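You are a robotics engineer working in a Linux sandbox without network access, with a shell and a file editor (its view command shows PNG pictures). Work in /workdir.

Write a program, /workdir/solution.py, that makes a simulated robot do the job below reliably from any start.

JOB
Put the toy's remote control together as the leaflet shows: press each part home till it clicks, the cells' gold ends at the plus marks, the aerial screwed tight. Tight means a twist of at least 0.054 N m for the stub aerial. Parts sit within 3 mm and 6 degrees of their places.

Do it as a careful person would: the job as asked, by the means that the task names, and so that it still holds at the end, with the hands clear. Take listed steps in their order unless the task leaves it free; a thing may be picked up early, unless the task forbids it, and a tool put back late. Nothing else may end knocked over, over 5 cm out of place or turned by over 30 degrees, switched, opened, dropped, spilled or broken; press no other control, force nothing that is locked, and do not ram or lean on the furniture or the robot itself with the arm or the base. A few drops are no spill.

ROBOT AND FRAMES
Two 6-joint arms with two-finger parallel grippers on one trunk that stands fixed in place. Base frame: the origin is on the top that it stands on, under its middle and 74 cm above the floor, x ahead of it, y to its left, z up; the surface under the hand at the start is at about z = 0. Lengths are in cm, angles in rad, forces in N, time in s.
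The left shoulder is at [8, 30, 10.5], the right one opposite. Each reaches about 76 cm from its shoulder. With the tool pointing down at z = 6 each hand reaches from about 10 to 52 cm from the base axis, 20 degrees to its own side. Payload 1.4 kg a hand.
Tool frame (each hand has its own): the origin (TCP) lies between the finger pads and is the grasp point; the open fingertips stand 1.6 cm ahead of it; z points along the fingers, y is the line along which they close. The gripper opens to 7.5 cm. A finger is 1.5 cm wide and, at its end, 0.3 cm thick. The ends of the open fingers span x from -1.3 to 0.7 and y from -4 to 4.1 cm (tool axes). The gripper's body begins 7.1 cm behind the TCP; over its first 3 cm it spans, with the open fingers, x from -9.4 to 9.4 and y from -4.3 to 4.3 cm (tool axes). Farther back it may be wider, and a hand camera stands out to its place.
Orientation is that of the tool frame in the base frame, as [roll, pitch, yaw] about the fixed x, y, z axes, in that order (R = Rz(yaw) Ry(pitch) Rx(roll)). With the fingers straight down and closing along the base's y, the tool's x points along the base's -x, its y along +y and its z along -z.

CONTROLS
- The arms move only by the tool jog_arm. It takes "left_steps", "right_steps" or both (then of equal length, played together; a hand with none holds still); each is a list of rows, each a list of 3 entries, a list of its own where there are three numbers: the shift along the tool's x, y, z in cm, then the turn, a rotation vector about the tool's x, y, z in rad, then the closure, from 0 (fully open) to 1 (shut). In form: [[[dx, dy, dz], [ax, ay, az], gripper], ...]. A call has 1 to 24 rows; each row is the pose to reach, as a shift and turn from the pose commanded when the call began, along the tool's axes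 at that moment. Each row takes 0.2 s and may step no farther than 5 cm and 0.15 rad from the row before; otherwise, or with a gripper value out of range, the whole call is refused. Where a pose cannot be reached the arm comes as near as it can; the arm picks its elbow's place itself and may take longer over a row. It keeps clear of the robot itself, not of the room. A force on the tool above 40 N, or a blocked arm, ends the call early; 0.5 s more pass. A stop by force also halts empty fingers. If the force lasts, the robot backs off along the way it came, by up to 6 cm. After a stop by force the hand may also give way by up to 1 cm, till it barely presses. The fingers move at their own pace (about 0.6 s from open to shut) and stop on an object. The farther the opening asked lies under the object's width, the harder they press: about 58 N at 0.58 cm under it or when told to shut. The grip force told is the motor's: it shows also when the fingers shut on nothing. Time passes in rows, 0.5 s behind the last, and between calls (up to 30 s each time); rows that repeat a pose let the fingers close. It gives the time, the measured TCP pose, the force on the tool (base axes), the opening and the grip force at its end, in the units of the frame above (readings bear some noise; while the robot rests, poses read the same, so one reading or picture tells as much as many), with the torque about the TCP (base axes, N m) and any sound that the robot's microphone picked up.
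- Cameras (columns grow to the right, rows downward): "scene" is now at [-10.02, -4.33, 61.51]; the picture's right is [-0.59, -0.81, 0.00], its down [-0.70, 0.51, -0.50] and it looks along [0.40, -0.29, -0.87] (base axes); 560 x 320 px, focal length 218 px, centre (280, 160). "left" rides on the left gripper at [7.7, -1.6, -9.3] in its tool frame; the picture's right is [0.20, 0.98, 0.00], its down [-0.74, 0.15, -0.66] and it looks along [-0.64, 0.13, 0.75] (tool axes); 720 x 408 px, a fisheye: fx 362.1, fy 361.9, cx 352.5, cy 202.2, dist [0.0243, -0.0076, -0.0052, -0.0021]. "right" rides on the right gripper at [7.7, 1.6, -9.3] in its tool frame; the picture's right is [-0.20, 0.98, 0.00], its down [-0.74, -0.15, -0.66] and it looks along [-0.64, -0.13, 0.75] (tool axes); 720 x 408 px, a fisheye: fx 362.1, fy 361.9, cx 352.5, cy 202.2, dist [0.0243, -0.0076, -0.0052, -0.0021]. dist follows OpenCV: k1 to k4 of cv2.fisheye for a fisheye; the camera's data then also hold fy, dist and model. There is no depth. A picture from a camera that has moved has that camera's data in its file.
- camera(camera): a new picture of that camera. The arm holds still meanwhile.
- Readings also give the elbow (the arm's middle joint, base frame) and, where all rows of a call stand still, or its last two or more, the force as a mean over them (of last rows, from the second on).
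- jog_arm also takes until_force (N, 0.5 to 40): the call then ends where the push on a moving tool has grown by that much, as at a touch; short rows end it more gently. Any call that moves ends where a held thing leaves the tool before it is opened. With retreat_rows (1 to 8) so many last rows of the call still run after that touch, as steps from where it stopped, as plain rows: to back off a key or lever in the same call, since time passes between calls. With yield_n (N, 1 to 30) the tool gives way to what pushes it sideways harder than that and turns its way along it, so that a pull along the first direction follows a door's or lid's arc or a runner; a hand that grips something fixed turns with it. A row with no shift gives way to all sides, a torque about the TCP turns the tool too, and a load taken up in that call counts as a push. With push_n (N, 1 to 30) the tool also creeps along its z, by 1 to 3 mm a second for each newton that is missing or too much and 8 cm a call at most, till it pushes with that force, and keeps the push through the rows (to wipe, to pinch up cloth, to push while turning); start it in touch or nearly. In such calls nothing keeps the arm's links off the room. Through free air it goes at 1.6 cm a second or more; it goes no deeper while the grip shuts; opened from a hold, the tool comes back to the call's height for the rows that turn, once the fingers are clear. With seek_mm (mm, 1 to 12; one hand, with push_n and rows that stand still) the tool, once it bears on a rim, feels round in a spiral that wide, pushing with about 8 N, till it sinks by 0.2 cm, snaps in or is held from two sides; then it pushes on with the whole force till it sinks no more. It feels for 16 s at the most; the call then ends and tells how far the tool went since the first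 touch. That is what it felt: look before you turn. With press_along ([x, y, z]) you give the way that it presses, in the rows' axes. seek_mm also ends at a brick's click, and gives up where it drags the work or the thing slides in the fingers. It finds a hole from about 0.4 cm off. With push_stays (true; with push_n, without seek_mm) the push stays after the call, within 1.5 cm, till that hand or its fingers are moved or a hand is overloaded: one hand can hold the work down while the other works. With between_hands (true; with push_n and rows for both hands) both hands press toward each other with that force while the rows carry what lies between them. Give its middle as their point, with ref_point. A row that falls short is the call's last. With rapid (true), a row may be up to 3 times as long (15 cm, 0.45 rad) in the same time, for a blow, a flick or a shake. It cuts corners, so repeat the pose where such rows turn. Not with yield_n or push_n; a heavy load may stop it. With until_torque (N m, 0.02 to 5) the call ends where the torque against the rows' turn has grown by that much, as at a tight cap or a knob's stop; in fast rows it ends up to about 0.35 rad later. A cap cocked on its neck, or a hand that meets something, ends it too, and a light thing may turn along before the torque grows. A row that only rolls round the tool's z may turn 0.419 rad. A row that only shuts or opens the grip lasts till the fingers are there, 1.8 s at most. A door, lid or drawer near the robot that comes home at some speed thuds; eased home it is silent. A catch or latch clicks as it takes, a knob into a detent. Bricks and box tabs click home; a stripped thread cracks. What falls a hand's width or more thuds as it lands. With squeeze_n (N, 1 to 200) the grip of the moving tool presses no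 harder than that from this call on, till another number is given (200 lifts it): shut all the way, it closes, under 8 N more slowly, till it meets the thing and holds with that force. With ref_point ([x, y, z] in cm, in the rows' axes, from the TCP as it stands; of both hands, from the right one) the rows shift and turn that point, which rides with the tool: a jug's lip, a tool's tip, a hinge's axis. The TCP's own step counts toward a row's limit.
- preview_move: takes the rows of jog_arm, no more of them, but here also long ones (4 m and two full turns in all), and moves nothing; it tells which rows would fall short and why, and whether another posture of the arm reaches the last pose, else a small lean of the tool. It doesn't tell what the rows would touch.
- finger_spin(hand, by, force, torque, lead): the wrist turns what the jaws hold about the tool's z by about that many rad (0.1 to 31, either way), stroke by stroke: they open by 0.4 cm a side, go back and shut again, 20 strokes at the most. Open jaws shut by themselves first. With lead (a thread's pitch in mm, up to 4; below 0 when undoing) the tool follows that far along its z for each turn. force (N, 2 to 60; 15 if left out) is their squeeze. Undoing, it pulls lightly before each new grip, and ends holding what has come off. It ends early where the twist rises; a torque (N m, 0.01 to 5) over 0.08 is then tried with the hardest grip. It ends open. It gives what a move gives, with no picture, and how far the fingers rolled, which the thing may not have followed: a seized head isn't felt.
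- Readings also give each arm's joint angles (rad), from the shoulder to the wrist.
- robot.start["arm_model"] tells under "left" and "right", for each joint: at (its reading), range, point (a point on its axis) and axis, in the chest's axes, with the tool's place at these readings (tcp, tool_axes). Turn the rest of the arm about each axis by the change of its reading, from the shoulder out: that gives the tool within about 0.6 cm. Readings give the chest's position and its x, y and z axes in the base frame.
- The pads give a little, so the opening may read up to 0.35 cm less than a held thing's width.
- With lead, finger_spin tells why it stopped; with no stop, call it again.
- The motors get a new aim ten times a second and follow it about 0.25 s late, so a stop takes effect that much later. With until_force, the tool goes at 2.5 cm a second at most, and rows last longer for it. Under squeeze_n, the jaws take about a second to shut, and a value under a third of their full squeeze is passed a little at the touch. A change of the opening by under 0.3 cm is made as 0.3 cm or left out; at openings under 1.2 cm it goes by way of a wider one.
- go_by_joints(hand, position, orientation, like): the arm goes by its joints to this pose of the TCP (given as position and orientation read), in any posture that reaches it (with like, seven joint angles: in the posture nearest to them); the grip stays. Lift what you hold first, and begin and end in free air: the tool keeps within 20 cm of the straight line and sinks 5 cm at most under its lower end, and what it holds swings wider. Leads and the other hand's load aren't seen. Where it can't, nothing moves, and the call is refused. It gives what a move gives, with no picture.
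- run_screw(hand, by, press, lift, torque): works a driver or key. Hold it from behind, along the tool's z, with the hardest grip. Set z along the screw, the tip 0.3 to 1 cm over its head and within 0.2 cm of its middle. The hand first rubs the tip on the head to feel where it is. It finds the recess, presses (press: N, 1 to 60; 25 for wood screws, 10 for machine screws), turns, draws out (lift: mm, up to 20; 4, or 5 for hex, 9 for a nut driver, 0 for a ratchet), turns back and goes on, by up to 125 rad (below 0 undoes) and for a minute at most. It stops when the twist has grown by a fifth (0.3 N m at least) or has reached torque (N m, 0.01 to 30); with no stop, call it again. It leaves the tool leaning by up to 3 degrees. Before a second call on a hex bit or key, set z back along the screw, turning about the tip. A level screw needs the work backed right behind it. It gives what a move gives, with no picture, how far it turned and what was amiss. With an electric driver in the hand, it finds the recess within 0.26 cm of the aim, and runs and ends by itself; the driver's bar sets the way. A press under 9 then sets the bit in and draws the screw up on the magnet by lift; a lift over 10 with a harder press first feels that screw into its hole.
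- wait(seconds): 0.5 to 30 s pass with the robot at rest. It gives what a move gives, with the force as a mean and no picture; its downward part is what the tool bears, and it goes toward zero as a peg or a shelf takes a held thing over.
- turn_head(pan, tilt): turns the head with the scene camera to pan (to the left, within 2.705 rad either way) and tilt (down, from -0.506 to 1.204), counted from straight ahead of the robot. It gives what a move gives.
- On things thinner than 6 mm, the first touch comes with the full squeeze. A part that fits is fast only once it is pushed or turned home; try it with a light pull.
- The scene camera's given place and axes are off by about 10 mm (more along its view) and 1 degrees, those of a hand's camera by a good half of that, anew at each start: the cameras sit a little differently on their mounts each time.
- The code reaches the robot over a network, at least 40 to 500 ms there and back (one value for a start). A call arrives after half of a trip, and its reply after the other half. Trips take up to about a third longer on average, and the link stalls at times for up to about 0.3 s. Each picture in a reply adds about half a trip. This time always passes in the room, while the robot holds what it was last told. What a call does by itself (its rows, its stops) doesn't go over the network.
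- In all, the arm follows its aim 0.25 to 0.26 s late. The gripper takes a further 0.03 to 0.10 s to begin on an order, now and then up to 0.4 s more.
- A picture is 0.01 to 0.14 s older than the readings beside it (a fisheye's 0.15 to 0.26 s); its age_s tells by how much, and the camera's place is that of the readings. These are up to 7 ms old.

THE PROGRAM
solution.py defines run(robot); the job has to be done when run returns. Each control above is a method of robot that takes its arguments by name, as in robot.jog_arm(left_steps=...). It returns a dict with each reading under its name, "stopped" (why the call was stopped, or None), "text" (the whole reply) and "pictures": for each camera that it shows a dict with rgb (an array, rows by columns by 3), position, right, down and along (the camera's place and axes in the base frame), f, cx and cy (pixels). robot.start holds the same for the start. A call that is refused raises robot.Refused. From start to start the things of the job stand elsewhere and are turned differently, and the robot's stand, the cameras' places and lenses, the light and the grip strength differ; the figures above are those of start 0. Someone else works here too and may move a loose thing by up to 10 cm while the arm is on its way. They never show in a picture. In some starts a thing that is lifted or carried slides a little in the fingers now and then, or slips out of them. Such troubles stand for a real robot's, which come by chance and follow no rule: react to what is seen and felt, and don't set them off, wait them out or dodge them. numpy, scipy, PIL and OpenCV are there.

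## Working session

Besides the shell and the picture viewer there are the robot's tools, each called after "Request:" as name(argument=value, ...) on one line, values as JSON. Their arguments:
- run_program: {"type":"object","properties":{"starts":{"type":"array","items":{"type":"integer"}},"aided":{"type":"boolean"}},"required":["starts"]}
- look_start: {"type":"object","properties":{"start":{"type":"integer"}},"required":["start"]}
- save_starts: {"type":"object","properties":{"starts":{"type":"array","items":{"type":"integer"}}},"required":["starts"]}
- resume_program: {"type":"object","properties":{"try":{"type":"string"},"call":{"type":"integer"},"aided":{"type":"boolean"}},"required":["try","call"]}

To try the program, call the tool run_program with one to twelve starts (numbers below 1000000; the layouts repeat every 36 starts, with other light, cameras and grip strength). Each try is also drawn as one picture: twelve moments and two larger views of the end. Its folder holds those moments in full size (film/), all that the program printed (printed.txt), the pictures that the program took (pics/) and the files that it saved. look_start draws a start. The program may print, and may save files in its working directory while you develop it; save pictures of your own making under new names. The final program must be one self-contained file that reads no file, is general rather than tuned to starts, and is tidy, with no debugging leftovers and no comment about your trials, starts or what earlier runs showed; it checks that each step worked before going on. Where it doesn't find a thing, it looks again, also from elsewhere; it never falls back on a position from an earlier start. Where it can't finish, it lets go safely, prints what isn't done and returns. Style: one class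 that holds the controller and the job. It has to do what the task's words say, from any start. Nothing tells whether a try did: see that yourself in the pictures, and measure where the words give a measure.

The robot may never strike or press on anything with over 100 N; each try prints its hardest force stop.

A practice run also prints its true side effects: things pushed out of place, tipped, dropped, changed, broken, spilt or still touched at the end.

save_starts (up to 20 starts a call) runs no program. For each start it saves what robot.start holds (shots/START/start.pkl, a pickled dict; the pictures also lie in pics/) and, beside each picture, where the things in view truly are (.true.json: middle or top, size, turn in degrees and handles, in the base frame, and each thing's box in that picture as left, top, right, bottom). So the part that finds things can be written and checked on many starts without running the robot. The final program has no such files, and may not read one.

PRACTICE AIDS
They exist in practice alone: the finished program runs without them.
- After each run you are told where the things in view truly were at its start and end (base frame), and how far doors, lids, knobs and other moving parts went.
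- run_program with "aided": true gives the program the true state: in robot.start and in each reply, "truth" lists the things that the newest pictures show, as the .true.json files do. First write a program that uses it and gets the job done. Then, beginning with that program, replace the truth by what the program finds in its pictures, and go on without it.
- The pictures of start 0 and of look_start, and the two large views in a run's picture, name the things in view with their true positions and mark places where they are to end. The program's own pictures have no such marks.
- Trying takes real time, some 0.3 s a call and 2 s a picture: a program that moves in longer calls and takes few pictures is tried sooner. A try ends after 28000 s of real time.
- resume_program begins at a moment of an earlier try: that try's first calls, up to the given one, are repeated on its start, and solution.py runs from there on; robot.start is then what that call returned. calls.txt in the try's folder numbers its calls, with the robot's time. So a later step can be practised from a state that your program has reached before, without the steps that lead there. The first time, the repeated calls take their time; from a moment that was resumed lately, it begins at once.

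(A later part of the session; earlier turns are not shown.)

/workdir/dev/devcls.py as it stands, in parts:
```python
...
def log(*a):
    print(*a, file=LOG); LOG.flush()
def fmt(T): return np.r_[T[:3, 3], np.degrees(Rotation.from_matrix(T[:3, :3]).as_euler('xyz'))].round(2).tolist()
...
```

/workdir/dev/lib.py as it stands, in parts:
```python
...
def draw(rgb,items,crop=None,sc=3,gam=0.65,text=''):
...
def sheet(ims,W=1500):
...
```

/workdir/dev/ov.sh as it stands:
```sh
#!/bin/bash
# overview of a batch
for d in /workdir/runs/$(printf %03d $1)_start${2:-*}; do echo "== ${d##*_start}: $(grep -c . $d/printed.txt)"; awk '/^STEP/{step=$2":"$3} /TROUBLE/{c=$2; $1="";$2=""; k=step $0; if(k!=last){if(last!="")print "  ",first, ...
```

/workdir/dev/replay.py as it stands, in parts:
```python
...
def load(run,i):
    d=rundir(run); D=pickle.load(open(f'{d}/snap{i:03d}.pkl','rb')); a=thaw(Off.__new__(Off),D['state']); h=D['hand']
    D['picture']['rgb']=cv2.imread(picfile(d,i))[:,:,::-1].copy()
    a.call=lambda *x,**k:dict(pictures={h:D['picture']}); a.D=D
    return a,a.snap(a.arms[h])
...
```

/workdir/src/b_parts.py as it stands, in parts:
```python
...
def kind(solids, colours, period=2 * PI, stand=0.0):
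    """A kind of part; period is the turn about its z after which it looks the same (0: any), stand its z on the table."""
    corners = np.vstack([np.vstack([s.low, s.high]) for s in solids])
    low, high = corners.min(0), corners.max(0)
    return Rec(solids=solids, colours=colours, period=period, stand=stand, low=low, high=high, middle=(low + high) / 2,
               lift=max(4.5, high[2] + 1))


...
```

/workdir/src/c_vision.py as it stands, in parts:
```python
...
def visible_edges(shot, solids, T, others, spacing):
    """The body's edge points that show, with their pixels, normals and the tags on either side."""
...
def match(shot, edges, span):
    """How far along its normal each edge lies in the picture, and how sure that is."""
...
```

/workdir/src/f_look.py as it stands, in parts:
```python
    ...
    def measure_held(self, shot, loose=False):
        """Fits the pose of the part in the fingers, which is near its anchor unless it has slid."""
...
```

```bash
cd /workdir; dev/ov.sh 45 | cut -c1-120; cat dev/replay.py; cat dev/x_prev3.py
```

```text
== 120: 1
   c804 12:cell  the cell does not sit home x12
== 121: 0
   c388 7:face  the face cover is not where it was x1
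   c416 7:face  the case is not where it was x7
   c1139 12:cell  a pose is out of reach x1
   c1230 13:battery  a pose is out of reach x2
== 122: 1
   c388 7:face  the case is not where it was x6
   c759 10:aerial  jog_arm was refused: the rows must be a list of 1 to 24 entries x1
   c767 10:aerial  a pose is out of reach x11
== 123: 1
   c101 1:settle_case  a pose is out of reach x1
   c113 1:settle_case  the right arm finds no way x1
   c127 1:settle_case  a pose is out of reach x1
   c139 1:settle_case  the right arm finds no way x3
   c176 1:settle_case  a pose is out of reach x1
   c188 1:settle_case  the right arm finds no way x2
   c217 1:settle_case  a pose is out of reach x1
   c229 1:settle_case  the right arm finds no way x1
   c243 1:settle_case  a pose is out of reach x1
== 124: 0
== 125: 0
   c401 6:module  the right arm finds no way x1
   c482 7:face  the case is not where it was x1
== 126: 1
   c100 0:survey  the cell is lost x1
   c159 0:survey  the left hand's camera shows too little x2
   c268 0:survey  not found: case x9
== 127: 1
   SLIP lying switch [23.67, -21.74, 5.39, -55.25, 1.54, -175.33] since grip 5.3
   LANDED [([14.9, -23.3, 1.0], [0.0, 2.0], -101.0, 90), ([26.3, -20.5, 1.0], [0.0, 2.0], 63.0, 90)]
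   c135 3:switch  the lying switch has slipped out x1
   SLIP aerial [34.92, 13.25, 7.6, -0.29, -3.78, 15.99] since grip 5.6
   LANDED [([33.8, 12.6, 0.6], [-0.4, 1.5], -41.0, 94)]
   c518 10:aerial  the aerial has slipped out x1
   c603 10:aerial  not found: aerial x11
== 128: 1
   SLIP switch [30.34, -2.8, 6.33, -0.07, -0.09, 61.87] since grip 5.5
   LANDED [([29.5, -1.7, 3.6], [2.3, 5.0], 73.0, 0)]
   c165 3:switch  the switch has slipped out x1
   c189 3:switch  the grip on the switch failed x1
   c204 3:switch  the switch is not where it was x1
   c269 3:switch  the switch does not sit home x9
== 129: 1
   c482 10:aerial  the aerial does not go onto its pins x1
   c504 10:aerial  the aerial is not where it was x11
== 130: 1
   c122 0:survey  the knob is lost x1
   c180 0:survey  the left hand's camera shows too little x2
   c346 0:survey  not found: case x2
   c492 0:survey  the left hand's camera shows too little x1
   c528 0:survey  the case is lost x1
   c589 0:survey  not found: case x2
   c727 0:survey  the case is lost x1
   c779 0:survey  not found: case x2
== 131: 1
   c254 5:button  the right arm finds no way x2
   c426 7:face  the case is not where it was x5
   c663 7:face  the face cover has been moved x1
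   c711 7:face  the case is not where it was x5
   c1025 8:knob  the knob does not sit home x6
   c1673 13:battery  the case is not where it was x1
   c1713 13:battery  the battery cover does not sit home x1
   c1744 13:battery  the case is not where it was x1
   c1776 13:battery  the battery cover does not sit home x4
   c1900 13:battery  the case is not where it was x1
   c1934 13:battery  the battery cover does not sit home x4
exec(open('/workdir/dev/lib.py').read())
for _f in [''.join(open(f).read() for f in sorted(glob.glob('/workdir/src/[e-y]_*.py')))]: exec(compile(_f,'cls','exec'))
exec(open('/workdir/dev/devcls.py').read().replace("open('log.txt', 'w')","sys.stdout").split('class Dev')[0])
class Off(Assembler):
    def trace(s,*a): pass
    def get(s,n,k=0): return [t for t in s.things if t.name==n][k]
def rundir(run):
    r,s=str(run).split(':'); return f'/workdir/runs/{int(r):03d}_start{s}'
def snaps(d): return sorted(int(os.path.basename(f)[4:-4]) for f in glob.glob(d+'/snap*.pkl'))
def picfile(d,i):
    P=sorted((int(os.path.basename(f).split('_')[0]),f) for f in glob.glob(d+'/pics/*.png') if 'scene' not in f); S=snaps(d)
    return P[S.index(i)-len(S)][1]
def load(run,i):
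    d=rundir(run); D=pickle.load(open(f'{d}/snap{i:03d}.pkl','rb')); a=thaw(Off.__new__(Off),D['state']); h=D['hand']
    D['picture']['rgb']=cv2.imread(picfile(d,i))[:,:,::-1].copy()
    a.call=lambda *x,**k:dict(pictures={h:D['picture']}); a.D=D
    return a,a.snap(a.arms[h])
def state(run,k): return thaw(Off.__new__(Off),pickle.load(open(f'{rundir(run)}/state{k}.pkl','rb')))
def layout(s):
    f='/workdir/dev/layouts.json'
    if os.path.exists(f): return json.load(open(f))[s%36]
    seen={}
    for c in ['scene','right','left']:
        for t in json.load(open(f'/workdir/shots/{s}/pics/000_{c}.true.json'))['things']: seen[(t['name'],tuple(t['centre']))]=t
    return list(seen.values())
def world(s):
    st=pickle.load(open(f'/workdir/shots/{s}/start.pkl','rb')); a=Off(Rec(start=st)); a.call=lambda *x,**k:dict(pictures=st['pictures'])
    for arm in a.arms.values(): arm.caution=0
    for t in sorted(layout(s),key=lambda t:'rest' not in t['name']):
        th=[k for k in a.things if k.name==TN.get(t['name']) and k.pose is None]
        if th: th=th[0]; th.pose=flat(*t['centre'][:2],t['centre'][2] if th.name=='cell' else a.support(th,t['centre'][:2]).height,np.radians(t['yaw'])); th.truth=t; th.trust=1.3
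    a.things=[t for t in a.things if t.pose is not None]
    a.shots=a.photograph_room()[:1]; a.calibrate_head(a.shots); a.map_room(a.shots)
    return a
def run(robot):
    d = Dev(robot); rng = np.random.default_rng(0); out = []
    tall = [(flat(*a.points[0, :2]), (-3.3, -10, 0), (3.3, 10, 6.4)) for a in d.arms.values()] + d.stand[:2]
    for hand in ('right',):
        arm = d.arms[hand]; arm.caution = 0
        for opening in (2.5, 5.0, 7.5):
            d.set_opening(arm, opening); n = 0; q0 = d.joints(arm); T0 = d.tool(arm)
            while n < 330:
                r, b = rng.uniform(5, 30), rng.uniform(-2.2, 2.2)
                T = flat(*(arm.points[0, :2] + r * np.array([np.cos(b), np.sin(b)])), rng.choice([0, 0, 2, 4, 8]), b + rng.uniform(-2.2, 2.2)) @ pose(turn=(rng.uniform(-.3, .3), 0, 0)) @ grasp(0, 0.3, 0, rng.uniform(-0.8, 0.8))
                q = backward(arm, T)
                if leeway(arm, q) < 0.02: continue
                c, rad = d.balls(arm, q[None], opening); c = c[0]; tips = hand_balls(hand, opening)[1]
                M = np.vstack([c, carry(T, tips[:, :3])]); S = np.r_[rad, tips[:, 3]]
                g = min((box_gaps(tall, M[13:]) - S[13:]).min(), ball_gaps(M[16:], S[16:], c[:8], rad[:8]))
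                if not -1.5 < g < 4.5: continue
                q1 = np.array([q[0], 0.3, 1.35, 1.3, PI / 2, q[5]])
                qs = np.vstack([np.linspace(q0, q1, 5)[1:], np.linspace(q1, q, 7)[1:]])
                rows = [offset(T0, X) for X in forward(arm, qs)]; n += 1
                try: text = robot.preview_move(**{hand + '_steps': [[r[:3].tolist(), r[3:].tolist(), arm.closure] for r in rows]})['text']
                except robot.Refused as e: text = 'REFUSED ' + str(e)
                out.append((hand, opening, q, T, g, text))
    pickle.dump((out, d.arms), open('prev.pkl', 'wb'))
```

```bash
cd /workdir; grep -n -A32 "SLIP board" runs/042_start117/log.txt | cut -c1-170; grep -h "^cam" runs/04[125]*/log.txt | sort | uniq -c; python - <<'E'
import json,glob
for s in (0,1):
    for t in json.load(open(f'/workdir/shots/{s}/pics/000_scene.true.json'))['things']:
        if s==0 or 'board' in t['name']: print({k:v for k,v in t.items() if k not in('box',)})
E
```

```text
127:   SLIP board [37.69, 23.64, 11.9, 6.91, -11.68, -48.52] since grip 4.1
128-      at jog:920 < jog:2065 < play:928 < go:1001 < travel:1024 < approach:1503 < bring:1837 < fit_part:1909
129-   LANDED [([38.6, 31.0, 1.0], [0.0, 2.0], -63.0, 4)]
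130- loc 114 l case q0.86 s0.83 n1190 [24.17, 0.11, 0.25, -0.54, -0.05, 0.28] e1.2 0.2s
131- loc 116 l board q0.87 s0.75 n369 [39.98, 29.5, 0.43, 1.29, 3.43, -65.95] e2.1 1.5s
132-   plan c116 ('board', 'left', (1.5915771827510157), (0.0))
133- loc 119 l board q0.89 s0.78 n524 [40.08, 29.49, 0.33, 0.77, 3.47, -65.16] e2.1 0.2s
134- loc 122 l board q0.85 s0.81 n557 [40.04, 29.37, 0.38, 0.86, 3.84, -65.34] e2.2 0.2s
135-   touch c127 16.84 27.46 0.73 178.56 18.59 113.87 F 0.7 -0.2 3.2 o 2.5
136- loc 128 l board q0.78 s0.79 n556 [40.1, 29.42, 0.38, 1.26, 3.83, -65.25] e2.2 0.1s
137-   grip c131 1.67 56.1 [-0.4, -0.2, 2.3]
138-   hold c131 [-0.01, 0.07, 0.06] [-0.1, 0.0, 0.1]
139- loc 135 l case q0.84 s0.45 n738 [24.13, 0.0, 0.29, -0.66, 0.54, 0.32] e1.3 0.4s
140- held 135 board () q0.79 s0.76 n470 d [-0.05, 0.02, -0.04] [-0.8, 0.6, 0.1] open 1.67
141- held 135 board (True,) q0.82 s0.76 n486 d [-0.03, 0.01, -0.07] [-1.2, 0.6, 0.2] open 1.67
142-   miss c135 [0.39, 0.11, 4.95] [0.3, -0.6, -0.1]
143- loc 138 l case q0.90 s0.40 n917 [24.3, 0.04, 0.25, -0.47, 0.3, 0.5] e1.3 0.4s
144- held 138 board () q0.78 s0.76 n464 d [0.01, -0.02, -0.03] [-0.3, 0.1, 0.4] open 1.67
145- held 138 board (True,) q0.78 s0.76 n469 d [0.05, -0.02, -0.07] [-0.2, 0.2, 0.2] open 1.67
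146-   miss c138 [-0.24, 0.02, -0.01] [0.6, 0.3, -0.3]
147- loc 140 l case q0.89 s0.46 n992 [24.32, 0.02, 0.23, -0.75, 0.28, 0.59] e1.3 0.4s
148- held 140 board () q0.83 s0.74 n501 d [0.0, -0.01, -0.01] [-0.1, 0.1, 0.2] open 1.67
149- held 140 board (True,) q0.77 s0.77 n461 d [0.07, -0.02, -0.1] [-0.0, 0.1, 0.1] open 1.67
150-   miss c140 [-0.01, -0.25, 0.19] [0.1, 0.3, -0.4]
151- loc 142 l case q0.90 s0.48 n1082 [24.34, 0.02, 0.22, -0.52, 0.19, 0.63] e1.3 0.4s
152- held 142 board () q0.84 s0.72 n512 d [-0.01, 0.01, 0.01] [0.2, -0.1, -0.1] open 1.67
153- held 142 board (True,) q0.79 s0.75 n478 d [0.03, -0.0, -0.04] [0.2, -0.1, -0.1] open 1.67
154-   miss c142 [0.07, 0.08, -0.14] [-0.7, -0.1, 0.0]
155-   touch c144 0.07 1.12 1.75 -0.05 -0.09 -0.11 F 0.5 -0.3 3.9 o 1.67
156- loc 145 l case q0.90 s0.51 n1145 [24.25, -0.05, 0.2, -0.55, 0.15, 0.38] e1.3 0.2s
157- held 145 board () q0.83 s0.72 n507 d [-0.0, -0.0, 0.0] [0.0, 0.0, 0.1] open 1.67
158-   miss c145 [0.18, 0.03, 0.57] [0.0, -0.0, 0.0]
159-   TAP c145 0.18 1.18 1.77 0.04 -0.05 0.02 F 0.5 -0.3 3.9 o 1.67
     60 cam left False
     65 cam left True
     27 cam right False
     98 cam right True
{'name': 'remote control case', 'centre': [22.7, -13.3, 1.7], 'size': [15.0, 6.2, 3.4], 'yaw': -19.0, 'tilt': 0, 'foot_top_z': [0.0, 3.4]}
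{'name': 'horn button', 'centre': [35.5, -25.3, 0.9], 'size': [1.7, 1.6, 1.8], 'yaw': -48.0, 'tilt': 0, 'foot_top_z': [0.0, 1.8]}
{'name': 'battery cell', 'centre': [19.0, 7.9, 0.7], 'size': [5.0, 1.4, 1.4], 'yaw': 19.0, 'tilt': 0, 'foot_top_z': [0.0, 1.4]}
{'name': 'battery cell', 'centre': [29.1, 6.5, 1.3], 'size': [5.0, 1.4, 1.4], 'yaw': -52.0, 'tilt': 0, 'foot_top_z': [0.6, 2.0]}
{'name': 'circuit board', 'centre': [35.7, 6.9, 2.0], 'size': [12.2, 2.9, 1.1], 'yaw': -113.0, 'tilt': 0, 'foot_top_z': [1.5, 2.6]}
{'name': 'lever switch', 'centre': [18.0, -26.5, 1.0], 'size': [2.0, 2.0, 2.7], 'yaw': 47.0, 'tilt': 90, 'foot_top_z': [0.0, 2.0]}
{'name': 'lever switch', 'centre': [29.7, -33.3, 1.0], 'size': [2.0, 2.0, 2.7], 'yaw': -152.0, 'tilt': 90, 'foot_top_z': [0.0, 2.0]}
{'name': 'radio module', 'centre': [27.1, -43.7, 0.5], 'size': [1.3, 2.6, 0.9], 'yaw': -19.0, 'tilt': 0, 'foot_top_z': [0.0, 0.9]}
{'name': 'face cover', 'centre': [15.3, -56.9, 0.7], 'size': [15.0, 3.8, 1.4], 'yaw': 169.0, 'tilt': 0, 'foot_top_z': [0.0, 1.4]}
{'name': 'lever knob', 'centre': [23.8, -23.9, 0.6], 'size': [1.5, 1.5, 1.2], 'yaw': 22.0, 'tilt': 0, 'foot_top_z': [0.0, 1.2]}
{'name': 'stub aerial', 'centre': [27.4, 3.1, 4.2], 'size': [1.4, 1.4, 7.2], 'yaw': -113.0, 'tilt': 0, 'foot_top_z': [0.6, 7.8]}
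{'name': 'battery cover', 'centre': [42.3, -12.7, 0.6], 'size': [15.0, 2.4, 1.2], 'yaw': 93.0, 'tilt': 0, 'foot_top_z': [0.0, 1.2]}
{'name': 'parts rest', 'centre': [32.4, 7.3, 0.8], 'size': [16.0, 12.4, 1.5], 'yaw': -113.0, 'tilt': 0, 'foot_top_z': [0.0, 1.5]}
{'name': 'remote control leaflet', 'centre': [61.1, -8.8, 13.3], 'size': [42.0, 19.3, 26.5], 'yaw': -91.0, 'tilt': 0, 'foot_top_z': [0.0, 26.5]}
{'name': 'core pin holder', 'centre': [31.0, 61.5, 1.0], 'size': [7.2, 7.2, 2.0], 'yaw': -90.0, 'tilt': 0, 'foot_top_z': [0.0, 2.0]}
{'name': 'circuit board', 'centre': [15.7, 13.4, 2.0], 'size': [12.2, 2.9, 1.1], 'yaw': -45.0, 'tilt': 0, 'foot_top_z': [1.5, 2.6]}
```

```bash
cd /workdir; for f in runs/04[125]*/log.txt; do grep "^cam" $f | head -2; done | sort | uniq -c; cat dev/cat.py | head -40; cat dev/lib.py; grep -n "cell" runs/045_start120/log.txt | grep "held\|hold\|plan" | head -30 | cut -c1-150
```

```text
     36 cam left True
     36 cam right True
# cat.py scale crop run:start:ids ...
import sys,os,cv2,numpy as np
exec(open('/workdir/dev/replay.py').read())
sc=float(sys.argv[1]); mode=sys.argv[2]; ims=[]
for spec in sys.argv[3:]:
  run_,ids=spec.rsplit(':',1); d=rundir(run_)
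  for i in ids.split(','):
    raw=i.endswith('r'); cl=i.endswith('c'); i=int(i.rstrip('rc')); a,shot=load(run_,i); F=[]
    try:
        f=open(f'{d}/fit{i:03d}.pkl','rb')
        while not raw: F.append(pickle.load(f))
    except (EOFError,FileNotFoundError): pass
    F=[(n,a.solids(a.case) if n=='case' else KINDS[n].solids,T) for n,s,T in F]
    F=list({(n,)+tuple((T[:3,3]/3).round()):(n,s,T) for n,s,T in F}.values())
    items=[visible_edges(shot,s,T,[(b[1],b[2]) for b in F if b[0]!=n],0.12/sc).pixels for n,s,T in F]
    crop=None if mode=='auto' and items else [0,0,720,408] if mode in('full','auto') else [int(v) for v in mode.split(',')]
    ims.append(draw(classes(shot)[:,:,::-1] if cl else a.D['picture']['rgb'],items[-1:] if crop is None else items,crop,sc,text=f'{run_}:{i}'))
cv2.imwrite('/workdir/pics/m.png',sheet(ims,1560))
import sys,pickle,glob,time,json
np_=__import__('numpy'); np_.set_printoptions(suppress=True,linewidth=200,precision=3)
for _f in sorted(glob.glob('/workdir/src/[a-d]_*.py')): exec(compile(open(_f).read(),_f,'exec'))
def tool_of(r,h): return pose(r[h+'_position'],Rotation.from_euler('xyz',r[h+'_orientation']).as_matrix())
def draw(rgb,items,crop=None,sc=3,gam=0.65,text=''):
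    im=(255*(rgb[:,:,::-1]/255.)**gam).astype(np.uint8)
    if crop is None:
        pts=np.vstack(items); crop=[max(0,int(pts[:,0].min())-12),max(0,int(pts[:,1].min())-12),int(pts[:,0].max())+12,int(pts[:,1].max())+12]
    im=cv2.resize(im[crop[1]:crop[3],crop[0]:crop[2]],None,fx=sc,fy=sc,interpolation=cv2.INTER_CUBIC)
    for uv,c in zip(items,[(0,255,255),(255,0,255),(255,255,0),(0,0,255)]*25):
        for u,v in ((uv-crop[:2]+.5)*sc-.5).round().astype(int):
            if 0<=v<im.shape[0] and 0<=u<im.shape[1]: im[v,u]=c
    cv2.putText(im,str(text),(2,12),0,0.42,(255,255,255))
    return im
def sheet(ims,W=1500):
    rows=[];cur=[];w=0
    for im in ims:
        im=im[:,:W]
        if w+im.shape[1]>W: rows.append(cur);cur=[];w=0
        cur.append(im);w+=im.shape[1]
    rows.append(cur); out=[]
    for r in rows:
        h=max(i.shape[0] for i in r); o=np.zeros((h,W,3),np.uint8); x=0
        for i in r: o[:i.shape[0],x:x+i.shape[1]]=i; x+=i.shape[1]
        out.append(o)
    return np.vstack(out)
PAL=np.array([(90,140,90),(160,40,20),(255,255,255),(0,0,0),(0,0,255),(0,130,255),(255,200,0),(0,255,0),(0,230,230)],np.uint8)
def classes(shot): 
    im=PAL[shot.odds[:9].argmax(0)]; im[shot.odds[:9].max(0)<0.4]=(200,0,200); return im
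555:   plan c715 ('cell', 'left', (0.23115687213391653), (0.0))
564: held 731 cell () q0.87 s0.49 n117 d [0.04, 0.01, 0.08] [0.0, 0.3, 0.1] open 1.24
565: held 731 cell (True,) q0.83 s0.48 n109 d [-0.06, 0.05, 0.22] [0.3, -0.7, 0.0] open 1.24
568: held 734 cell () q0.70 s0.42 n95 d [0.07, 0.01, -0.08] [-0.0, -1.1, -0.1] open 1.24
569: held 734 cell (True,) q0.50 s0.42 n74 d [-0.02, 0.04, -0.05] [-0.2, -3.8, -0.1] open 1.24
572: held 736 cell () q0.63 s0.37 n73 d [-0.01, 0.02, 0.03] [0.0, 1.2, -0.3] open 1.24
573: held 736 cell (True,) q0.44 s0.36 n65 d [-0.05, 0.01, -0.05] [-0.1, -3.2, 0.7] open 1.24
577: held 739 cell () q0.65 s0.35 n77 d [0.06, -0.01, -0.06] [-0.0, -0.1, -0.1] open 1.24
578: held 739 cell (True,) q0.44 s0.32 n69 d [0.23, -0.06, -0.32] [0.1, -0.7, 0.0] open 1.24
593:   plan c756 ('cell', 'left', (0.6078345201090966), (0.0))
602: held 773 cell () q0.59 s0.54 n81 d [0.1, 0.06, -0.05] [-0.1, 1.7, -0.2] open 1.27
603: held 773 cell (True,) q0.71 s0.54 n91 d [0.3, 0.03, -0.35] [0.3, 4.7, -0.5] open 1.27
606: held 775 cell () q0.73 s0.52 n97 d [0.0, 0.0, -0.01] [-0.0, -0.1, 0.2] open 1.27
607: held 775 cell (True,) q0.64 s0.52 n86 d [0.09, -0.02, -0.13] [0.1, 0.4, -0.0] open 1.27
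610: held 777 cell () q0.69 s0.53 n97 d [-0.03, -0.03, 0.04] [0.2, -0.3, 0.9] open 1.27
611: held 777 cell (True,) q0.71 s0.54 n99 d [0.0, -0.03, -0.01] [0.8, -0.0, 0.5] open 1.27
614: held 779 cell () q0.72 s0.53 n101 d [-0.0, 0.01, 0.0] [-0.1, -0.0, -0.4] open 1.27
615: held 779 cell (True,) q0.68 s0.53 n95 d [0.03, 0.02, -0.04] [0.4, 0.1, -0.7] open 1.27
619: held 782 cell () q0.55 s0.46 n74 d [-0.04, 0.04, 0.02] [-0.0, -0.6, -0.5] open 1.27
620: held 782 cell (True,) q0.52 s0.50 n76 d [0.08, 0.02, -0.12] [0.5, 0.2, -0.8] open 1.27
```

```bash
cd /workdir; python - <<'E'
import re,glob,numpy as np,collections
D=collections.defaultdict(list)
for f in sorted(glob.glob('runs/04[25]*/log.txt')):
    L=[l for l in open(f) if l.startswith(' held')]
    for a,b in zip(L,L[1:]):
        if '(True' in b and '()' in a:
            m=re.match(r' held (\d+) (.*) \(.*q([\d.]+) s([-\d.]+) n(\d+) d (\[.*?\]) (\[.*?\])',a); n=re.match(r' held (\d+) (.*) \(.*q([\d.]+) s([-\d.]+) n(\d+) d (\[.*?\]) (\[.*?\])',b)
            D[m[2]].append((f[5:17],int(m[1]),float(m[3]),float(m[4]),float(n[3]),float(n[4]),eval(n[6]),eval(n[7])))
for k,v in D.items():
    g=np.array([x[4]+x[5]-x[2]-x[3] for x in v]); print('==',k,len(v),'tight q/s',np.median([x[2] for x in v]),np.median([x[3] for x in v]),'gain pct',np.percentile(g,[10,50,90,97]).round(2))
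    for x,gg in zip(v,g):
        if gg>0.07: print('   ',x[0][:3],x[0][-3:],x[1],x[2],x[3],'->',x[4],x[5],x[6],x[7])
E
```

```text
== board 88 tight q/s 0.84 0.53 gain pct [-0.02 -0.    0.03  0.05]
    042 110 124 0.68 0.48 -> 0.76 0.49 [0.11, -0.01, -0.12] [-0.5, 0.4, -0.0]
== switch 90 tight q/s 0.65 0.46 gain pct [-0.17 -0.08  0.03  0.08]
    042 108 183 0.61 0.5 -> 0.69 0.52 [0.13, 0.04, -0.22] [0.2, -2.0, -0.2]
    042 116 215 0.6 0.51 -> 0.66 0.52 [0.04, 0.02, -0.05] [-2.6, 0.3, -2.0]
    042 118 199 0.35 0.46 -> 0.7 0.59 [-0.05, -0.02, -0.2] [0.0, 2.8, -0.3]
    045 129 155 0.4 0.5 -> 0.81 0.63 [-0.11, 0.0, -0.21] [-0.1, 0.0, 0.1]
== face cover 115 tight q/s 0.71 0.53 gain pct [-0.01  0.02  0.08  0.11]
    042 113 368 0.63 0.56 -> 0.74 0.54 [0.17, -0.01, -0.1] [0.5, 6.6, 0.0]
    042 113 374 0.61 0.55 -> 0.7 0.58 [0.14, -0.0, -0.12] [0.4, 6.0, 0.1]
    042 116 336 0.66 0.56 -> 0.74 0.56 [0.11, -0.07, -0.11] [3.0, 0.7, -0.1]
    042 116 338 0.68 0.6 -> 0.76 0.59 [0.08, -0.06, -0.12] [2.4, 0.7, -0.2]
    042 117 415 0.58 0.51 -> 0.75 0.53 [-0.03, 0.01, 0.34] [-0.5, -2.9, 0.1]
    042 119 410 0.7 0.47 -> 0.76 0.48 [0.0, 0.03, -0.11] [-1.3, 0.2, 0.1]
    042 119 412 0.69 0.53 -> 0.76 0.54 [0.05, 0.03, -0.08] [-0.6, 0.4, 0.1]
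    042 119 417 0.7 0.52 -> 0.77 0.52 [0.04, 0.04, -0.05] [-1.5, 0.4, 0.0]
    045 121 701 0.57 0.51 -> 0.69 0.49 [-0.12, -0.04, -0.07] [1.9, 0.5, -0.3]
    045 122 578 0.69 0.52 -> 0.75 0.53 [0.05, 0.03, -0.08] [0.2, 0.5, 0.2]
    045 131 742 0.69 0.57 -> 0.77 0.59 [0.08, 0.05, -0.12] [-2.1, 0.5, 0.1]
    045 131 887 0.46 0.37 -> 0.63 0.44 [-0.12, -0.02, -0.23] [0.4, 0.0, -0.2]
    045 131 944 0.57 0.5 -> 0.65 0.53 [-0.04, -0.02, -0.24] [1.0, 0.2, -0.2]
    045 131 946 0.58 0.51 -> 0.63 0.55 [0.12, -0.06, -0.17] [0.8, 0.6, -0.3]
    045 131 948 0.6 0.49 -> 0.67 0.53 [0.11, -0.06, -0.17] [0.7, 0.7, -0.4]
    045 131 954 0.51 0.56 -> 0.59 0.57 [0.04, -0.02, -0.07] [-0.0, 0.2, -0.1]
== knob 44 tight q/s 0.515 0.485 gain pct [-0.2  -0.01  0.29  0.6 ]
    042 110 466 0.38 0.64 -> 0.45 0.64 [-0.04, 0.02, 0.12] [-1.1, 2.3, 0.1]
    042 117 457 0.28 0.65 -> 0.76 0.79 [-0.18, -0.0, 0.04] [-1.3, 3.4, 0.2]
    042 117 497 0.54 0.61 -> 0.6 0.64 [0.03, -0.03, -0.13] [-0.1, -2.2, 0.0]
    045 121 746 0.35 0.7 -> 0.59 0.69 [-0.08, -0.01, 0.18] [0.6, 2.3, 0.0]
    045 122 706 0.21 0.36 -> 0.14 0.58 [-0.03, 0.03, -0.1] [-1.5, 6.4, -0.3]
    045 124 419 0.63 0.5 -> 0.6 0.66 [0.13, 0.07, -0.7] [0.4, -2.9, 0.4]
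    045 124 466 0.24 0.6 -> 0.68 0.71 [-0.12, -0.02, -0.07] [0.3, 0.1, 0.0]
    045 125 598 0.55 0.48 -> 0.67 0.77 [-0.24, 0.06, 0.03] [-1.4, -10.2, -0.4]
    045 127 442 0.5 0.66 -> 0.63 0.65 [-0.08, 0.01, 0.13] [-1.0, 1.3, 0.2]
    045 127 488 0.26 0.62 -> 0.38 0.67 [0.08, 0.03, -0.19] [0.3, -2.3, 0.0]
    045 127 490 0.04 0.67 -> 0.38 0.59 [-0.08, -0.03, 0.23] [0.2, 3.3, 0.1]
    045 131 990 0.37 0.3 -> 0.42 0.55 [-0.19, -0.06, -0.86] [0.2, -21.2, -0.1]
    045 131 992 0.0 0.3 -> 0.1 0.45 [0.02, -0.09, 0.11] [-0.4, -1.5, -0.2]
    045 131 994 0.0 0.34 -> 0.54 0.48 [0.04, -0.09, 1.14] [-0.1, 20.6, 0.2]
== button 9 tight q/s 0.62 0.47 gain pct [-0.39 -0.24  0.03  0.15]
    045 121 324 0.54 0.55 -> 0.73 0.56 [-0.11, -0.01, 0.27] [0.8, 2.4, -0.0]
== module 8 tight q/s 0.655 0.09 gain pct [-0.59 -0.36 -0.13 -0.08]
== aerial 3 tight q/s 0.48 0.56 gain pct [0.15 0.39 0.56 0.59]
    042 109 519 0.63 0.55 -> 0.71 0.56 [0.11, -0.01, -0.25] [-0.3, -2.3, -1.1]
    045 124 507 0.48 0.66 -> 0.8 0.73 [0.04, 0.02, -0.43] [1.3, -1.8, -0.3]
    045 129 439 0.36 0.56 -> 0.82 0.7 [0.02, 0.01, -0.45] [1.5, -1.2, -0.1]
== cell 77 tight q/s 0.63 0.46 gain pct [-0.17 -0.05  0.07  0.14]
    042 110 994 0.53 0.55 -> 0.72 0.55 [-0.3, 0.07, 0.36] [0.8, -3.8, 0.5]
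    042 110 999 0.61 0.52 -> 0.69 0.53 [0.15, -0.05, -0.18] [-0.5, 1.7, -0.6]
    042 117 894 0.62 0.51 -> 0.64 0.56 [-0.4, -0.02, 0.5] [-0.4, -2.9, 0.5]
    045 120 773 0.59 0.54 -> 0.71 0.54 [0.3, 0.03, -0.35] [0.3, 4.7, -0.5]
    045 121 1102 0.68 0.5 -> 0.82 0.49 [-0.24, 0.07, 0.34] [0.4, -1.9, -0.1]
    045 124 768 0.51 0.6 -> 0.62 0.67 [0.03, 0.06, 0.31] [-0.0, -0.8, -0.2]
    045 124 851 0.56 0.45 -> 0.63 0.46 [-0.29, -0.06, 0.37] [-1.4, -4.4, -1.9]
    045 125 982 0.64 0.73 -> 0.78 0.74 [-0.26, 0.04, 0.34] [-0.1, -4.0, 0.6]
    045 131 1488 0.62 0.39 -> 0.66 0.42 [-0.2, 0.05, 0.27] [-0.2, -0.7, 1.4]
    045 131 1492 0.59 0.39 -> 0.64 0.41 [-0.06, 0.02, 0.17] [-0.3, 2.8, 0.2]
== battery cover 59 tight q/s 0.91 0.78 gain pct [-0.23 -0.12  0.01  0.17]
    042 114 1131 0.71 0.75 -> 0.82 0.8 [-0.19, 0.07, 0.05] [-2.2, 0.0, 0.9]
    045 121 1278 0.72 0.77 -> 0.92 0.84 [-0.24, -0.06, -0.1] [3.1, -0.1, -0.9]
    045 131 1607 0.75 0.64 -> 0.81 0.77 [-0.66, -0.09, 0.29] [2.3, 1.1, -0.4]
```

```bash
cd /workdir; for s in 129 124; do awk '/^STEP 10/{p=1} p{print; if(++n>52) exit}' runs/045_start$s/log.txt | grep -v "loc .* case\|touch" | cut -c1-140 | head -34; echo; done
```

```text
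STEP 10 aerial CHECKPOINT 415
 loc 418 l aerial q0.95 s0.73 n182 [26.21, 13.61, 0.63, -1.01, -0.33, 16.84] e0.6 0.2s
   plan c418 ('aerial', 'right', (2.152802448803394), (0.1528024488033939))
 loc 422 r aerial q0.92 s0.63 n166 [26.2, 13.96, 1.01, -0.26, -0.44, 7.26] e0.8 0.2s
 loc 427 r aerial q0.87 s0.62 n196 [26.16, 14.0, 1.04, 1.17, -4.23, 8.5] e0.9 0.2s
   floor c429 -0.3896866293318677
 loc 427 r aerial q0.69 s0.59 n155 [26.36, 13.9, 0.66, 2.04, -3.3, 12.37] e0.6 0.1s
   grip c434 1.27 57.3 [-0.7, -1.4, 4.2]
   hold c434 [-0.14, -0.09, 0.04] [-9.7, 16.2, 0.0]
 held 439 aerial () q0.36 s0.56 n61 d [0.02, 0.05, 0.01] [0.9, -0.2, 0.0] open 1.27
 held 439 aerial (True,) q0.82 s0.70 n129 d [0.02, 0.01, -0.45] [1.5, -1.2, -0.1] open 1.27
   miss c439 [-0.56, -0.25, 1.09] [-2.3, 3.7, -0.3]
 held 442 aerial () q0.81 s0.71 n112 d [0.0, 0.01, 0.0] [-0.1, 0.0, 0.0] open 1.27
   miss c442 [-0.12, -0.1, 0.12] [-0.5, 0.1, -0.1]
 held 444 aerial () q0.71 s0.62 n108 d [-0.04, 0.0, -0.0] [-0.1, -0.4, -0.1] open 1.27
   miss c444 [0.01, -0.02, 0.02] [-0.7, -0.3, 0.1]
 held 447 aerial () q0.75 s0.63 n105 d [-0.09, -0.03, 0.04] [0.1, -1.5, -0.0] open 1.27
   miss c447 [0.05, 0.08, 0.26] [-2.8, -0.9, 0.2]
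   TAP c447 6.77 1.15 3.26 -2.85 -0.86 120.24 F 0.5 -0.1 3.3 o 1.27
      truth [([6.91, 1.27, 6.6], [3.0, 10.2], 21, 2)]
   press c448 6.78 1.24 3.14 -3.08 -0.94 120.02 F 0.7 1.2 10.5 o 1.27
   press c449 6.72 1.11 3.24 -2.91 -0.65 119.95 F 0.1 -0.6 2.6 o 1.27
 held 450 aerial () q0.78 s0.66 n108 d [0.02, 0.02, 0.0] [-0.5, -1.0, -0.0] open 1.27
   miss c450 [0.04, 0.12, 0.27] [-2.6, -0.9, -0.0]
   TAP c450 6.73 1.12 3.27 -2.65 -0.94 120.01 F 0.1 -0.6 2.6 o 1.27
      truth [([6.89, 1.17, 6.6], [3.0, 10.2], 21, 1)]
 held 453 aerial () q0.62 s0.63 n82 d [-0.01, 0.01, 0.01] [-0.3, -1.3, -0.0] open 1.27
   miss c453 [0.02, 0.19, 0.33] [-2.0, -0.7, -0.0]
   TAP c453 6.69 1.07 3.33 -2.04 -0.74 119.98 F 0.7 1.0 4.1 o 1.27
      truth [([6.89, 1.17, 6.6], [3.0, 10.2], 22, 2)]
 held 456 aerial () q0.62 s0.63 n76 d [-0.03, 0.02, 0.01] [-0.3, -1.1, -0.0] open 1.27
   miss c456 [0.04, 0.21, 0.37] [-1.7, -0.7, -0.1]
   TAP c456 6.66 1.08 3.37 -1.72 -0.73 119.91 F 0.4 0.1 3.2 o 1.27
      truth [([6.91, 1.27, 6.6], [3.0, 10.2], 22, 2)]

STEP 10 aerial CHECKPOINT 486
 loc 489 l aerial q0.94 s0.72 n100 [24.91, 13.99, 0.84, -0.43, -0.19, -9.33] e1.8 0.2s
   plan c489 ('aerial', 'right', (2.30792944028242), (0.30792944028241576))
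 loc 493 r aerial q0.94 s0.74 n175 [24.87, 14.45, 0.86, 0.21, -0.4, -10.83] e2.1 0.2s
 loc 496 r aerial q0.94 s0.73 n238 [24.88, 14.34, 0.82, 2.6, -2.94, -13.44] e2.0 0.2s
   floor c499 -0.14906457998275036
 loc 496 r aerial q0.89 s0.74 n223 [24.95, 14.31, 0.69, 2.8, -2.39, -12.15] e1.9 0.0s
   grip c502 1.3 54.0 [-0.5, -1.5, 4.5]
   hold c502 [-0.11, -0.24, 0.09] [-16.7, 10.1, 0.1]
 held 507 aerial () q0.48 s0.66 n98 d [0.02, 0.01, -0.02] [1.0, 0.4, 0.1] open 1.3
 held 507 aerial (True,) q0.80 s0.73 n144 d [0.04, 0.02, -0.43] [1.3, -1.8, -0.3] open 1.3
   miss c507 [-0.34, -0.66, 1.56] [-5.1, 0.9, -0.5]
 held 510 aerial () q0.76 s0.70 n138 d [-0.01, 0.0, 0.0] [-0.0, -0.2, 0.0] open 1.3
   miss c510 [-0.07, 0.07, -0.08] [-0.2, -0.3, 0.0]
 held 512 aerial () q0.74 s0.65 n123 d [0.01, 0.0, -0.0] [0.0, -0.0, -0.0] open 1.3
   miss c512 [0.14, -0.22, 0.13] [-0.1, -0.2, 0.0]
 held 514 aerial () q0.76 s0.64 n132 d [-0.03, -0.01, 0.01] [0.0, -0.2, 0.0] open 1.3
   miss c514 [0.13, -0.1, 0.05] [0.1, -0.3, 0.0]
 held 516 aerial () q0.76 s0.63 n134 d [-0.05, -0.01, 0.01] [0.1, -0.2, -0.0] open 1.3
   miss c516 [0.15, 0.05, 0.04] [0.2, -0.3, 0.1]
 held 519 aerial () q0.76 s0.65 n136 d [0.02, 0.0, -0.0] [-0.1, 0.1, -0.0] open 1.3
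   miss c519 [0.03, -0.02, 0.79] [-0.2, 0.1, 0.2]
   TAP c519 6.88 1.18 3.79 -0.23 0.12 90.17 F 0.0 0.5 4.0 o 1.3
      truth [([7.17, 1.53, 7.0], [3.3, 10.6], 21, 5)]
   press c520 6.9 1.32 3.65 -0.24 -0.01 90.23 F 0.1 -0.6 11.3 o 1.3
   press c521 6.87 1.13 3.76 -0.49 0.48 90.24 F -0.4 0.4 4.1 o 1.3
 held 522 aerial () q0.78 s0.66 n134 d [0.0, 0.0, -0.0] [-0.0, 0.2, -0.0] open 1.3
   miss c522 [-0.01, -0.02, 0.79] [-0.4, 0.7, 0.2]
   TAP c522 6.88 1.14 3.79 -0.35 0.71 90.22 F -0.4 0.4 4.1 o 1.3
      truth [([7.07, 1.62, 7.0], [3.3, 10.6], 21, 6)]
 held 525 aerial () q0.73 s0.69 n121 d [0.02, 0.0, -0.05] [-0.0, 0.8, -0.0] open 1.3
   miss c525 [-0.16, -0.01, 0.62] [0.1, 0.9, 0.2]
   TAP c525 6.87 0.99 3.62 0.12 0.89 90.21 F 0.0 0.2 5.0 o 1.3
      truth [([6.98, 1.32, 7.0], [3.3, 10.7], 21, 5)]
```

```bash
cd /workdir; export OMP_NUM_THREADS=1; cat > dev/t_h2.py <<'E'
exec(open('/workdir/dev/replay.py').read())
ims=[]
for spec in sys.argv[1:]:
    r,i=spec.rsplit(':',1); a,shot=load(r,int(i)); p=shot.arm.held
    res=[a.measure_held(shot),a.measure_held(shot,True)]
    items=[visible_edges(shot,p.kind.solids,x.pose,[],0.03).pixels for x in res]
    pts=np.vstack(items); crop=[max(0,int(pts[:,0].min())-25),max(0,int(pts[:,1].min())-20),int(pts[:,0].max())+25,min(408,int(pts[:,1].max())+10)]
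    ims.append(draw(a.D['picture']['rgb'],items,crop,3.2,0.5,spec)); print(spec,fmt(p.in_tool),[(round(x.quality,2),fmt(shot.arm.mount@x.pose)) for x in res])
cv2.imwrite('/workdir/pics/m.png',sheet(ims,1560))
E
python dev/t_h2.py 45:124:507 45:129:439 42:109:519; grep -h -A1 "hold" runs/04[25]*/log.txt | grep -B1 "aerial" | grep -v "^--" | cut -c1-110
```

```text
45:124:507 [0.03, -0.0, 2.01, -179.8, -0.35, 150.0] [(np.float64(0.48), [0.05, 0.01, 1.98, 179.54, -1.2, 150.08]), (np.float64(0.8), [0.07, 0.02, 1.57, 178.18, 0.58, 149.7])]
45:129:439 [0.04, 0.0, 2.06, 179.79, 0.12, 120.0] [(np.float64(0.36), [0.05, 0.05, 2.07, 179.16, -0.52, 120.02]), (np.float64(0.82), [0.05, 0.01, 1.61, 178.02, -0.59, 119.88])]
42:109:519 [0.12, -0.02, 2.28, -179.02, 0.27, 119.54] [(np.float64(0.63), [0.08, -0.03, 2.29, -179.25, 0.38, 119.78]), (np.float64(0.71), [0.22, -0.04, 2.03, 179.07, 1.62, 118.43])]
```

View /workdir/pics/m.png

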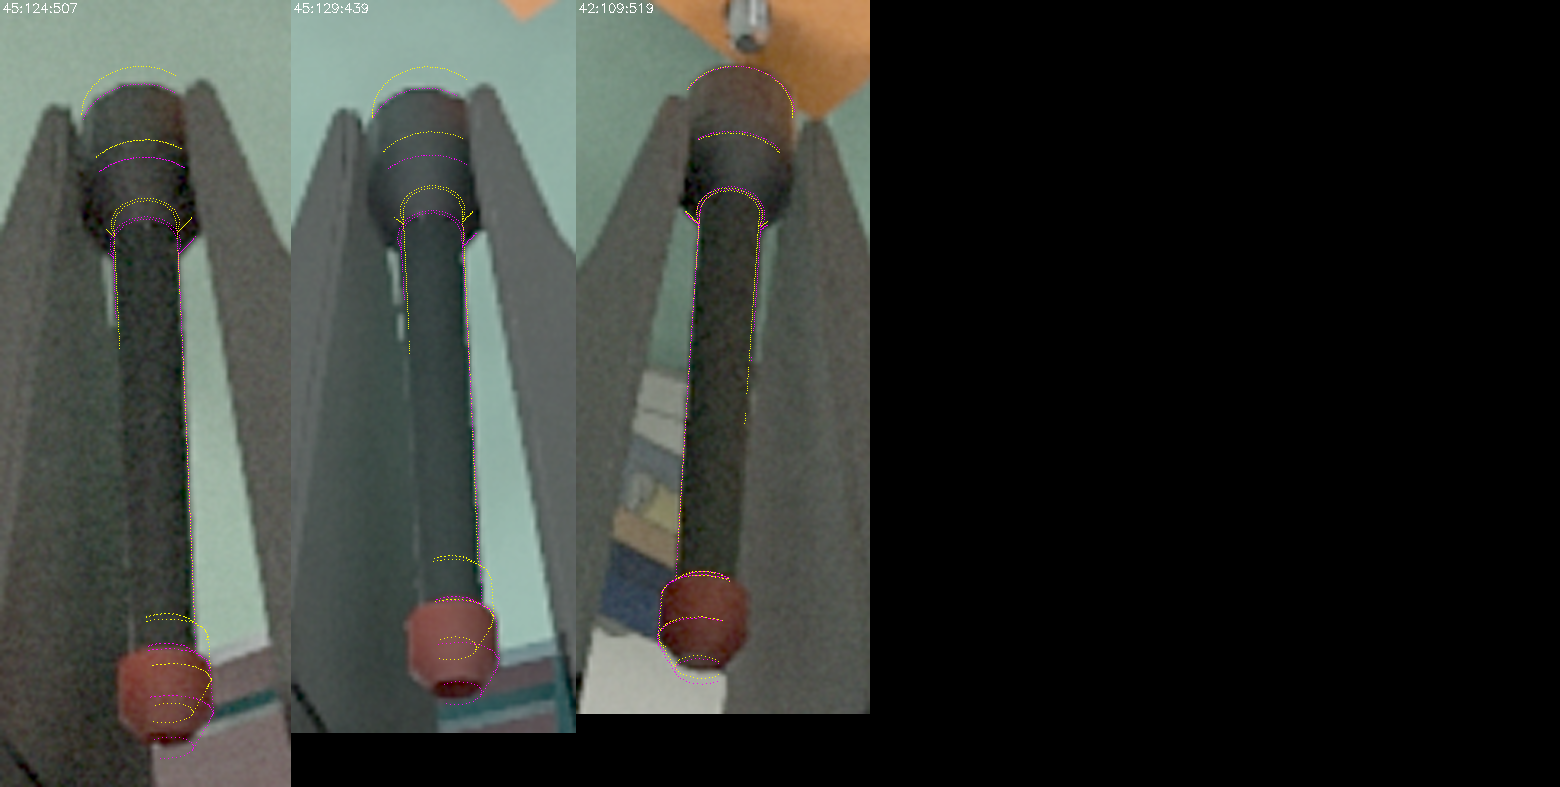

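```bash
cd /workdir; for r in 39 41 42; do dev/ov.sh $r | grep "==\|sit home\|pins" | grep -B1 "sit home\|pins" | grep -v "^--" | cut -c1-100; done; grep -h "seat" runs/04[25]*/log.txt | cut -c1-130 | awk 'NR<=22'; grep -n "TAP\|truth\|press" runs/045_start120/log.txt | tail -150 | awk 'NR>8 && NR<30' | cut -c1-130
```

```text
== 56: 1
   c373 6:module  the module does not sit home x8
== 109: 1
   c565 10:aerial  the aerial does not go onto its pins x1
== 110: 0
   c949 11:cell  the cell does not sit home x1
== 113: 1
   c475 7:face  the face cover does not sit home x7
== 114: 0
   c374 4:switch  the switch does not go onto its pins x1
   c1088 12:cell  the cell does not sit home x1
== 117: 1
   c923 11:cell  the cell does not sit home x1
== 119: 1
   c963 11:cell  the cell does not sit home x2
   c1059 12:cell  the cell does not sit home x2
   c1261 13:battery  the battery cover does not sit home x3
   c1422 13:battery  the battery cover does not sit home x1
   seat c298 ('button', (0.81), (0.72), ([-0.15,  0.02,  0.19, -0.  , -0.03, -0.  ]))
   seat c297 ('button', (0.65), (0.72), ([-0.02,  0.01,  0.15, -0.01, -0.04,  0.  ]))
   seat c297 ('button', (0.74), (0.74), ([-0.07,  0.08,  0.18,  0.02, -0.04, -0.  ]))
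   seat c324 ('button', (0.75), (0.82), ([-0.04, -0.02,  0.17,  0.03, -0.04,  0.01]))
   seat c263 ('button', (0.84), (0.84), ([-0.07, -0.01,  0.19,  0.  , -0.02,  0.  ]))
   seat c464 ('button', (0.82), (0.82), ([ 0.02, -0.01,  0.15,  0.02,  0.04,  0.  ]))
   seat c263 ('button', (0.69), (0.77), ([-0.11, -0.  ,  0.16, -0.01, -0.03,  0.  ]))
   seat c338 ('button', (0.59), (0.7), ([-0.01, -0.06,  0.15, -0.  , -0.04, -0.  ]))
   seat c328 ('button', (0.75), (0.85), ([ 0.01, -0.18,  0.19,  0.03,  0.01, -0.  ]))
   seat c352 ('button', (0.89), (0.76), ([ 0.07,  0.03,  0.2 , -0.02, -0.  , -0.  ]))
   seat c1173 ('battery cover', (0.85), (0.69), ([-0.01, -0.33,  0.04,  0.01, -0.  ,  0.  ]))
   seat c1207 ('battery cover', (0.0), (-0.53), ([ 0.1 ,  0.02,  0.03, -0.02,  0.  , -0.03]))
   seat c1246 ('battery cover', (0.0), (-0.47), ([ 0.11,  0.16,  0.03, -0.03,  0.  , -0.  ]))
   seat c1289 ('battery cover', (0.06), (-0.35), ([ 0.1 ,  0.18,  0.  , -0.  ,  0.  , -0.  ]))
   seat c1330 ('battery cover', (0.0), (-0.46), ([ 0.18,  0.19,  0.02, -0.02,  0.  , -0.01]))
   seat c1370 ('battery cover', (0.01), (-0.52), ([ 0.17, -0.  ,  0.02, -0.02,  0.  , -0.04]))
   seat c1409 ('battery cover', (0.0), (-0.38), ([ 0.14,  0.18,  0.01, -0.01,  0.  , -0.01]))
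   seat c1449 ('battery cover', (0.0), (-0.51), ([ 0.15,  0.07,  0.03, -0.03,  0.  , -0.02]))
   seat c292 ('button', (0.77), (0.82), ([ 0.  , -0.1 ,  0.22,  0.02,  0.03, -0.  ]))
   seat c344 ('button', (0.67), (0.74), ([-0.07, -0.04,  0.19,  0.01, -0.04, -0.01]))
   seat c297 ('button', (0.8), (0.76), ([-0.07, -0.01,  0.26,  0.01, -0.02,  0.  ]))
   seat c321 ('button', (0.89), (0.75), ([-0.19,  0.03,  0.1 , -0.01, -0.04, -0.01]))
250:   press c249 -4.25 1.11 1.38 1.18 0.89 89.92 F 0.1 -0.5 14.5 o 1.92
252:   press c250 -4.22 1.05 1.23 1.25 1.0 89.87 F 0.1 0.3 19.6 o 1.92
253:   press c251 -4.21 1.12 1.43 0.83 0.62 89.9 F 0.3 -0.7 1.5 o 1.92
282:   TAP c285 -0.07 1.17 1.21 1.28 0.62 60.42 F 1.0 1.6 4.1 o 1.05
283:      truth [([0.09, 1.11, 2.2], [1.4, 3.1], 168, 1)]
284:   press c286 -0.05 1.19 1.12 1.38 0.41 60.53 F 0.2 -0.7 9.7 o 1.05
285:   press c287 -0.03 1.16 1.18 1.26 0.67 60.54 F 0.0 -1.2 3.0 o 1.05
315:   TAP c324 -1.93 1.16 1.42 -0.02 0.2 -179.72 F -0.1 0.8 3.8 o 2.53
316:      truth [([-1.83, 1.22, 1.9], [1.5, 2.4], -180, 1)]
317:   press c325 -1.93 1.21 1.33 -0.02 0.2 -179.72 F 0.0 1.1 13.0 o 2.53
318:   press c326 -1.91 1.14 1.43 0.26 0.17 -179.67 F 0.8 0.4 3.3 o 2.53
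319:   press c327 -1.92 1.17 1.28 0.02 0.08 -179.67 F -0.4 0.5 13.9 o 2.53
321:   press c328 -1.94 1.17 1.14 0.02 0.08 -179.67 F 0.0 -1.1 17.7 o 2.53
322:   press c329 -1.92 1.08 1.28 0.25 0.05 -179.67 F 0.0 0.1 2.4 o 2.53
351:   TAP c357 0.16 1.16 3.22 -0.16 -0.81 0.27 F 0.7 1.0 5.2 o 3.74
352:      truth [([0.09, 1.11, 4.0], [3.1, 4.8], 0, 1)]
357:   TAP c360 -0.04 1.01 3.1 -0.2 -1.89 -0.04 F 0.8 1.2 3.1 o 3.74
358:      truth [([-0.1, 0.99, 3.9], [2.9, 4.9], -1, 2)]
363:   TAP c363 -0.06 1.1 3.07 -0.34 -1.9 -0.03 F 1.6 0.9 3.2 o 3.74
364:      truth [([-0.16, 1.13, 3.9], [2.9, 4.9], 0, 2)]
369:   TAP c366 -0.01 1.22 1.25 -0.19 -0.52 0.02 F -0.6 0.4 4.2 o 3.74
```

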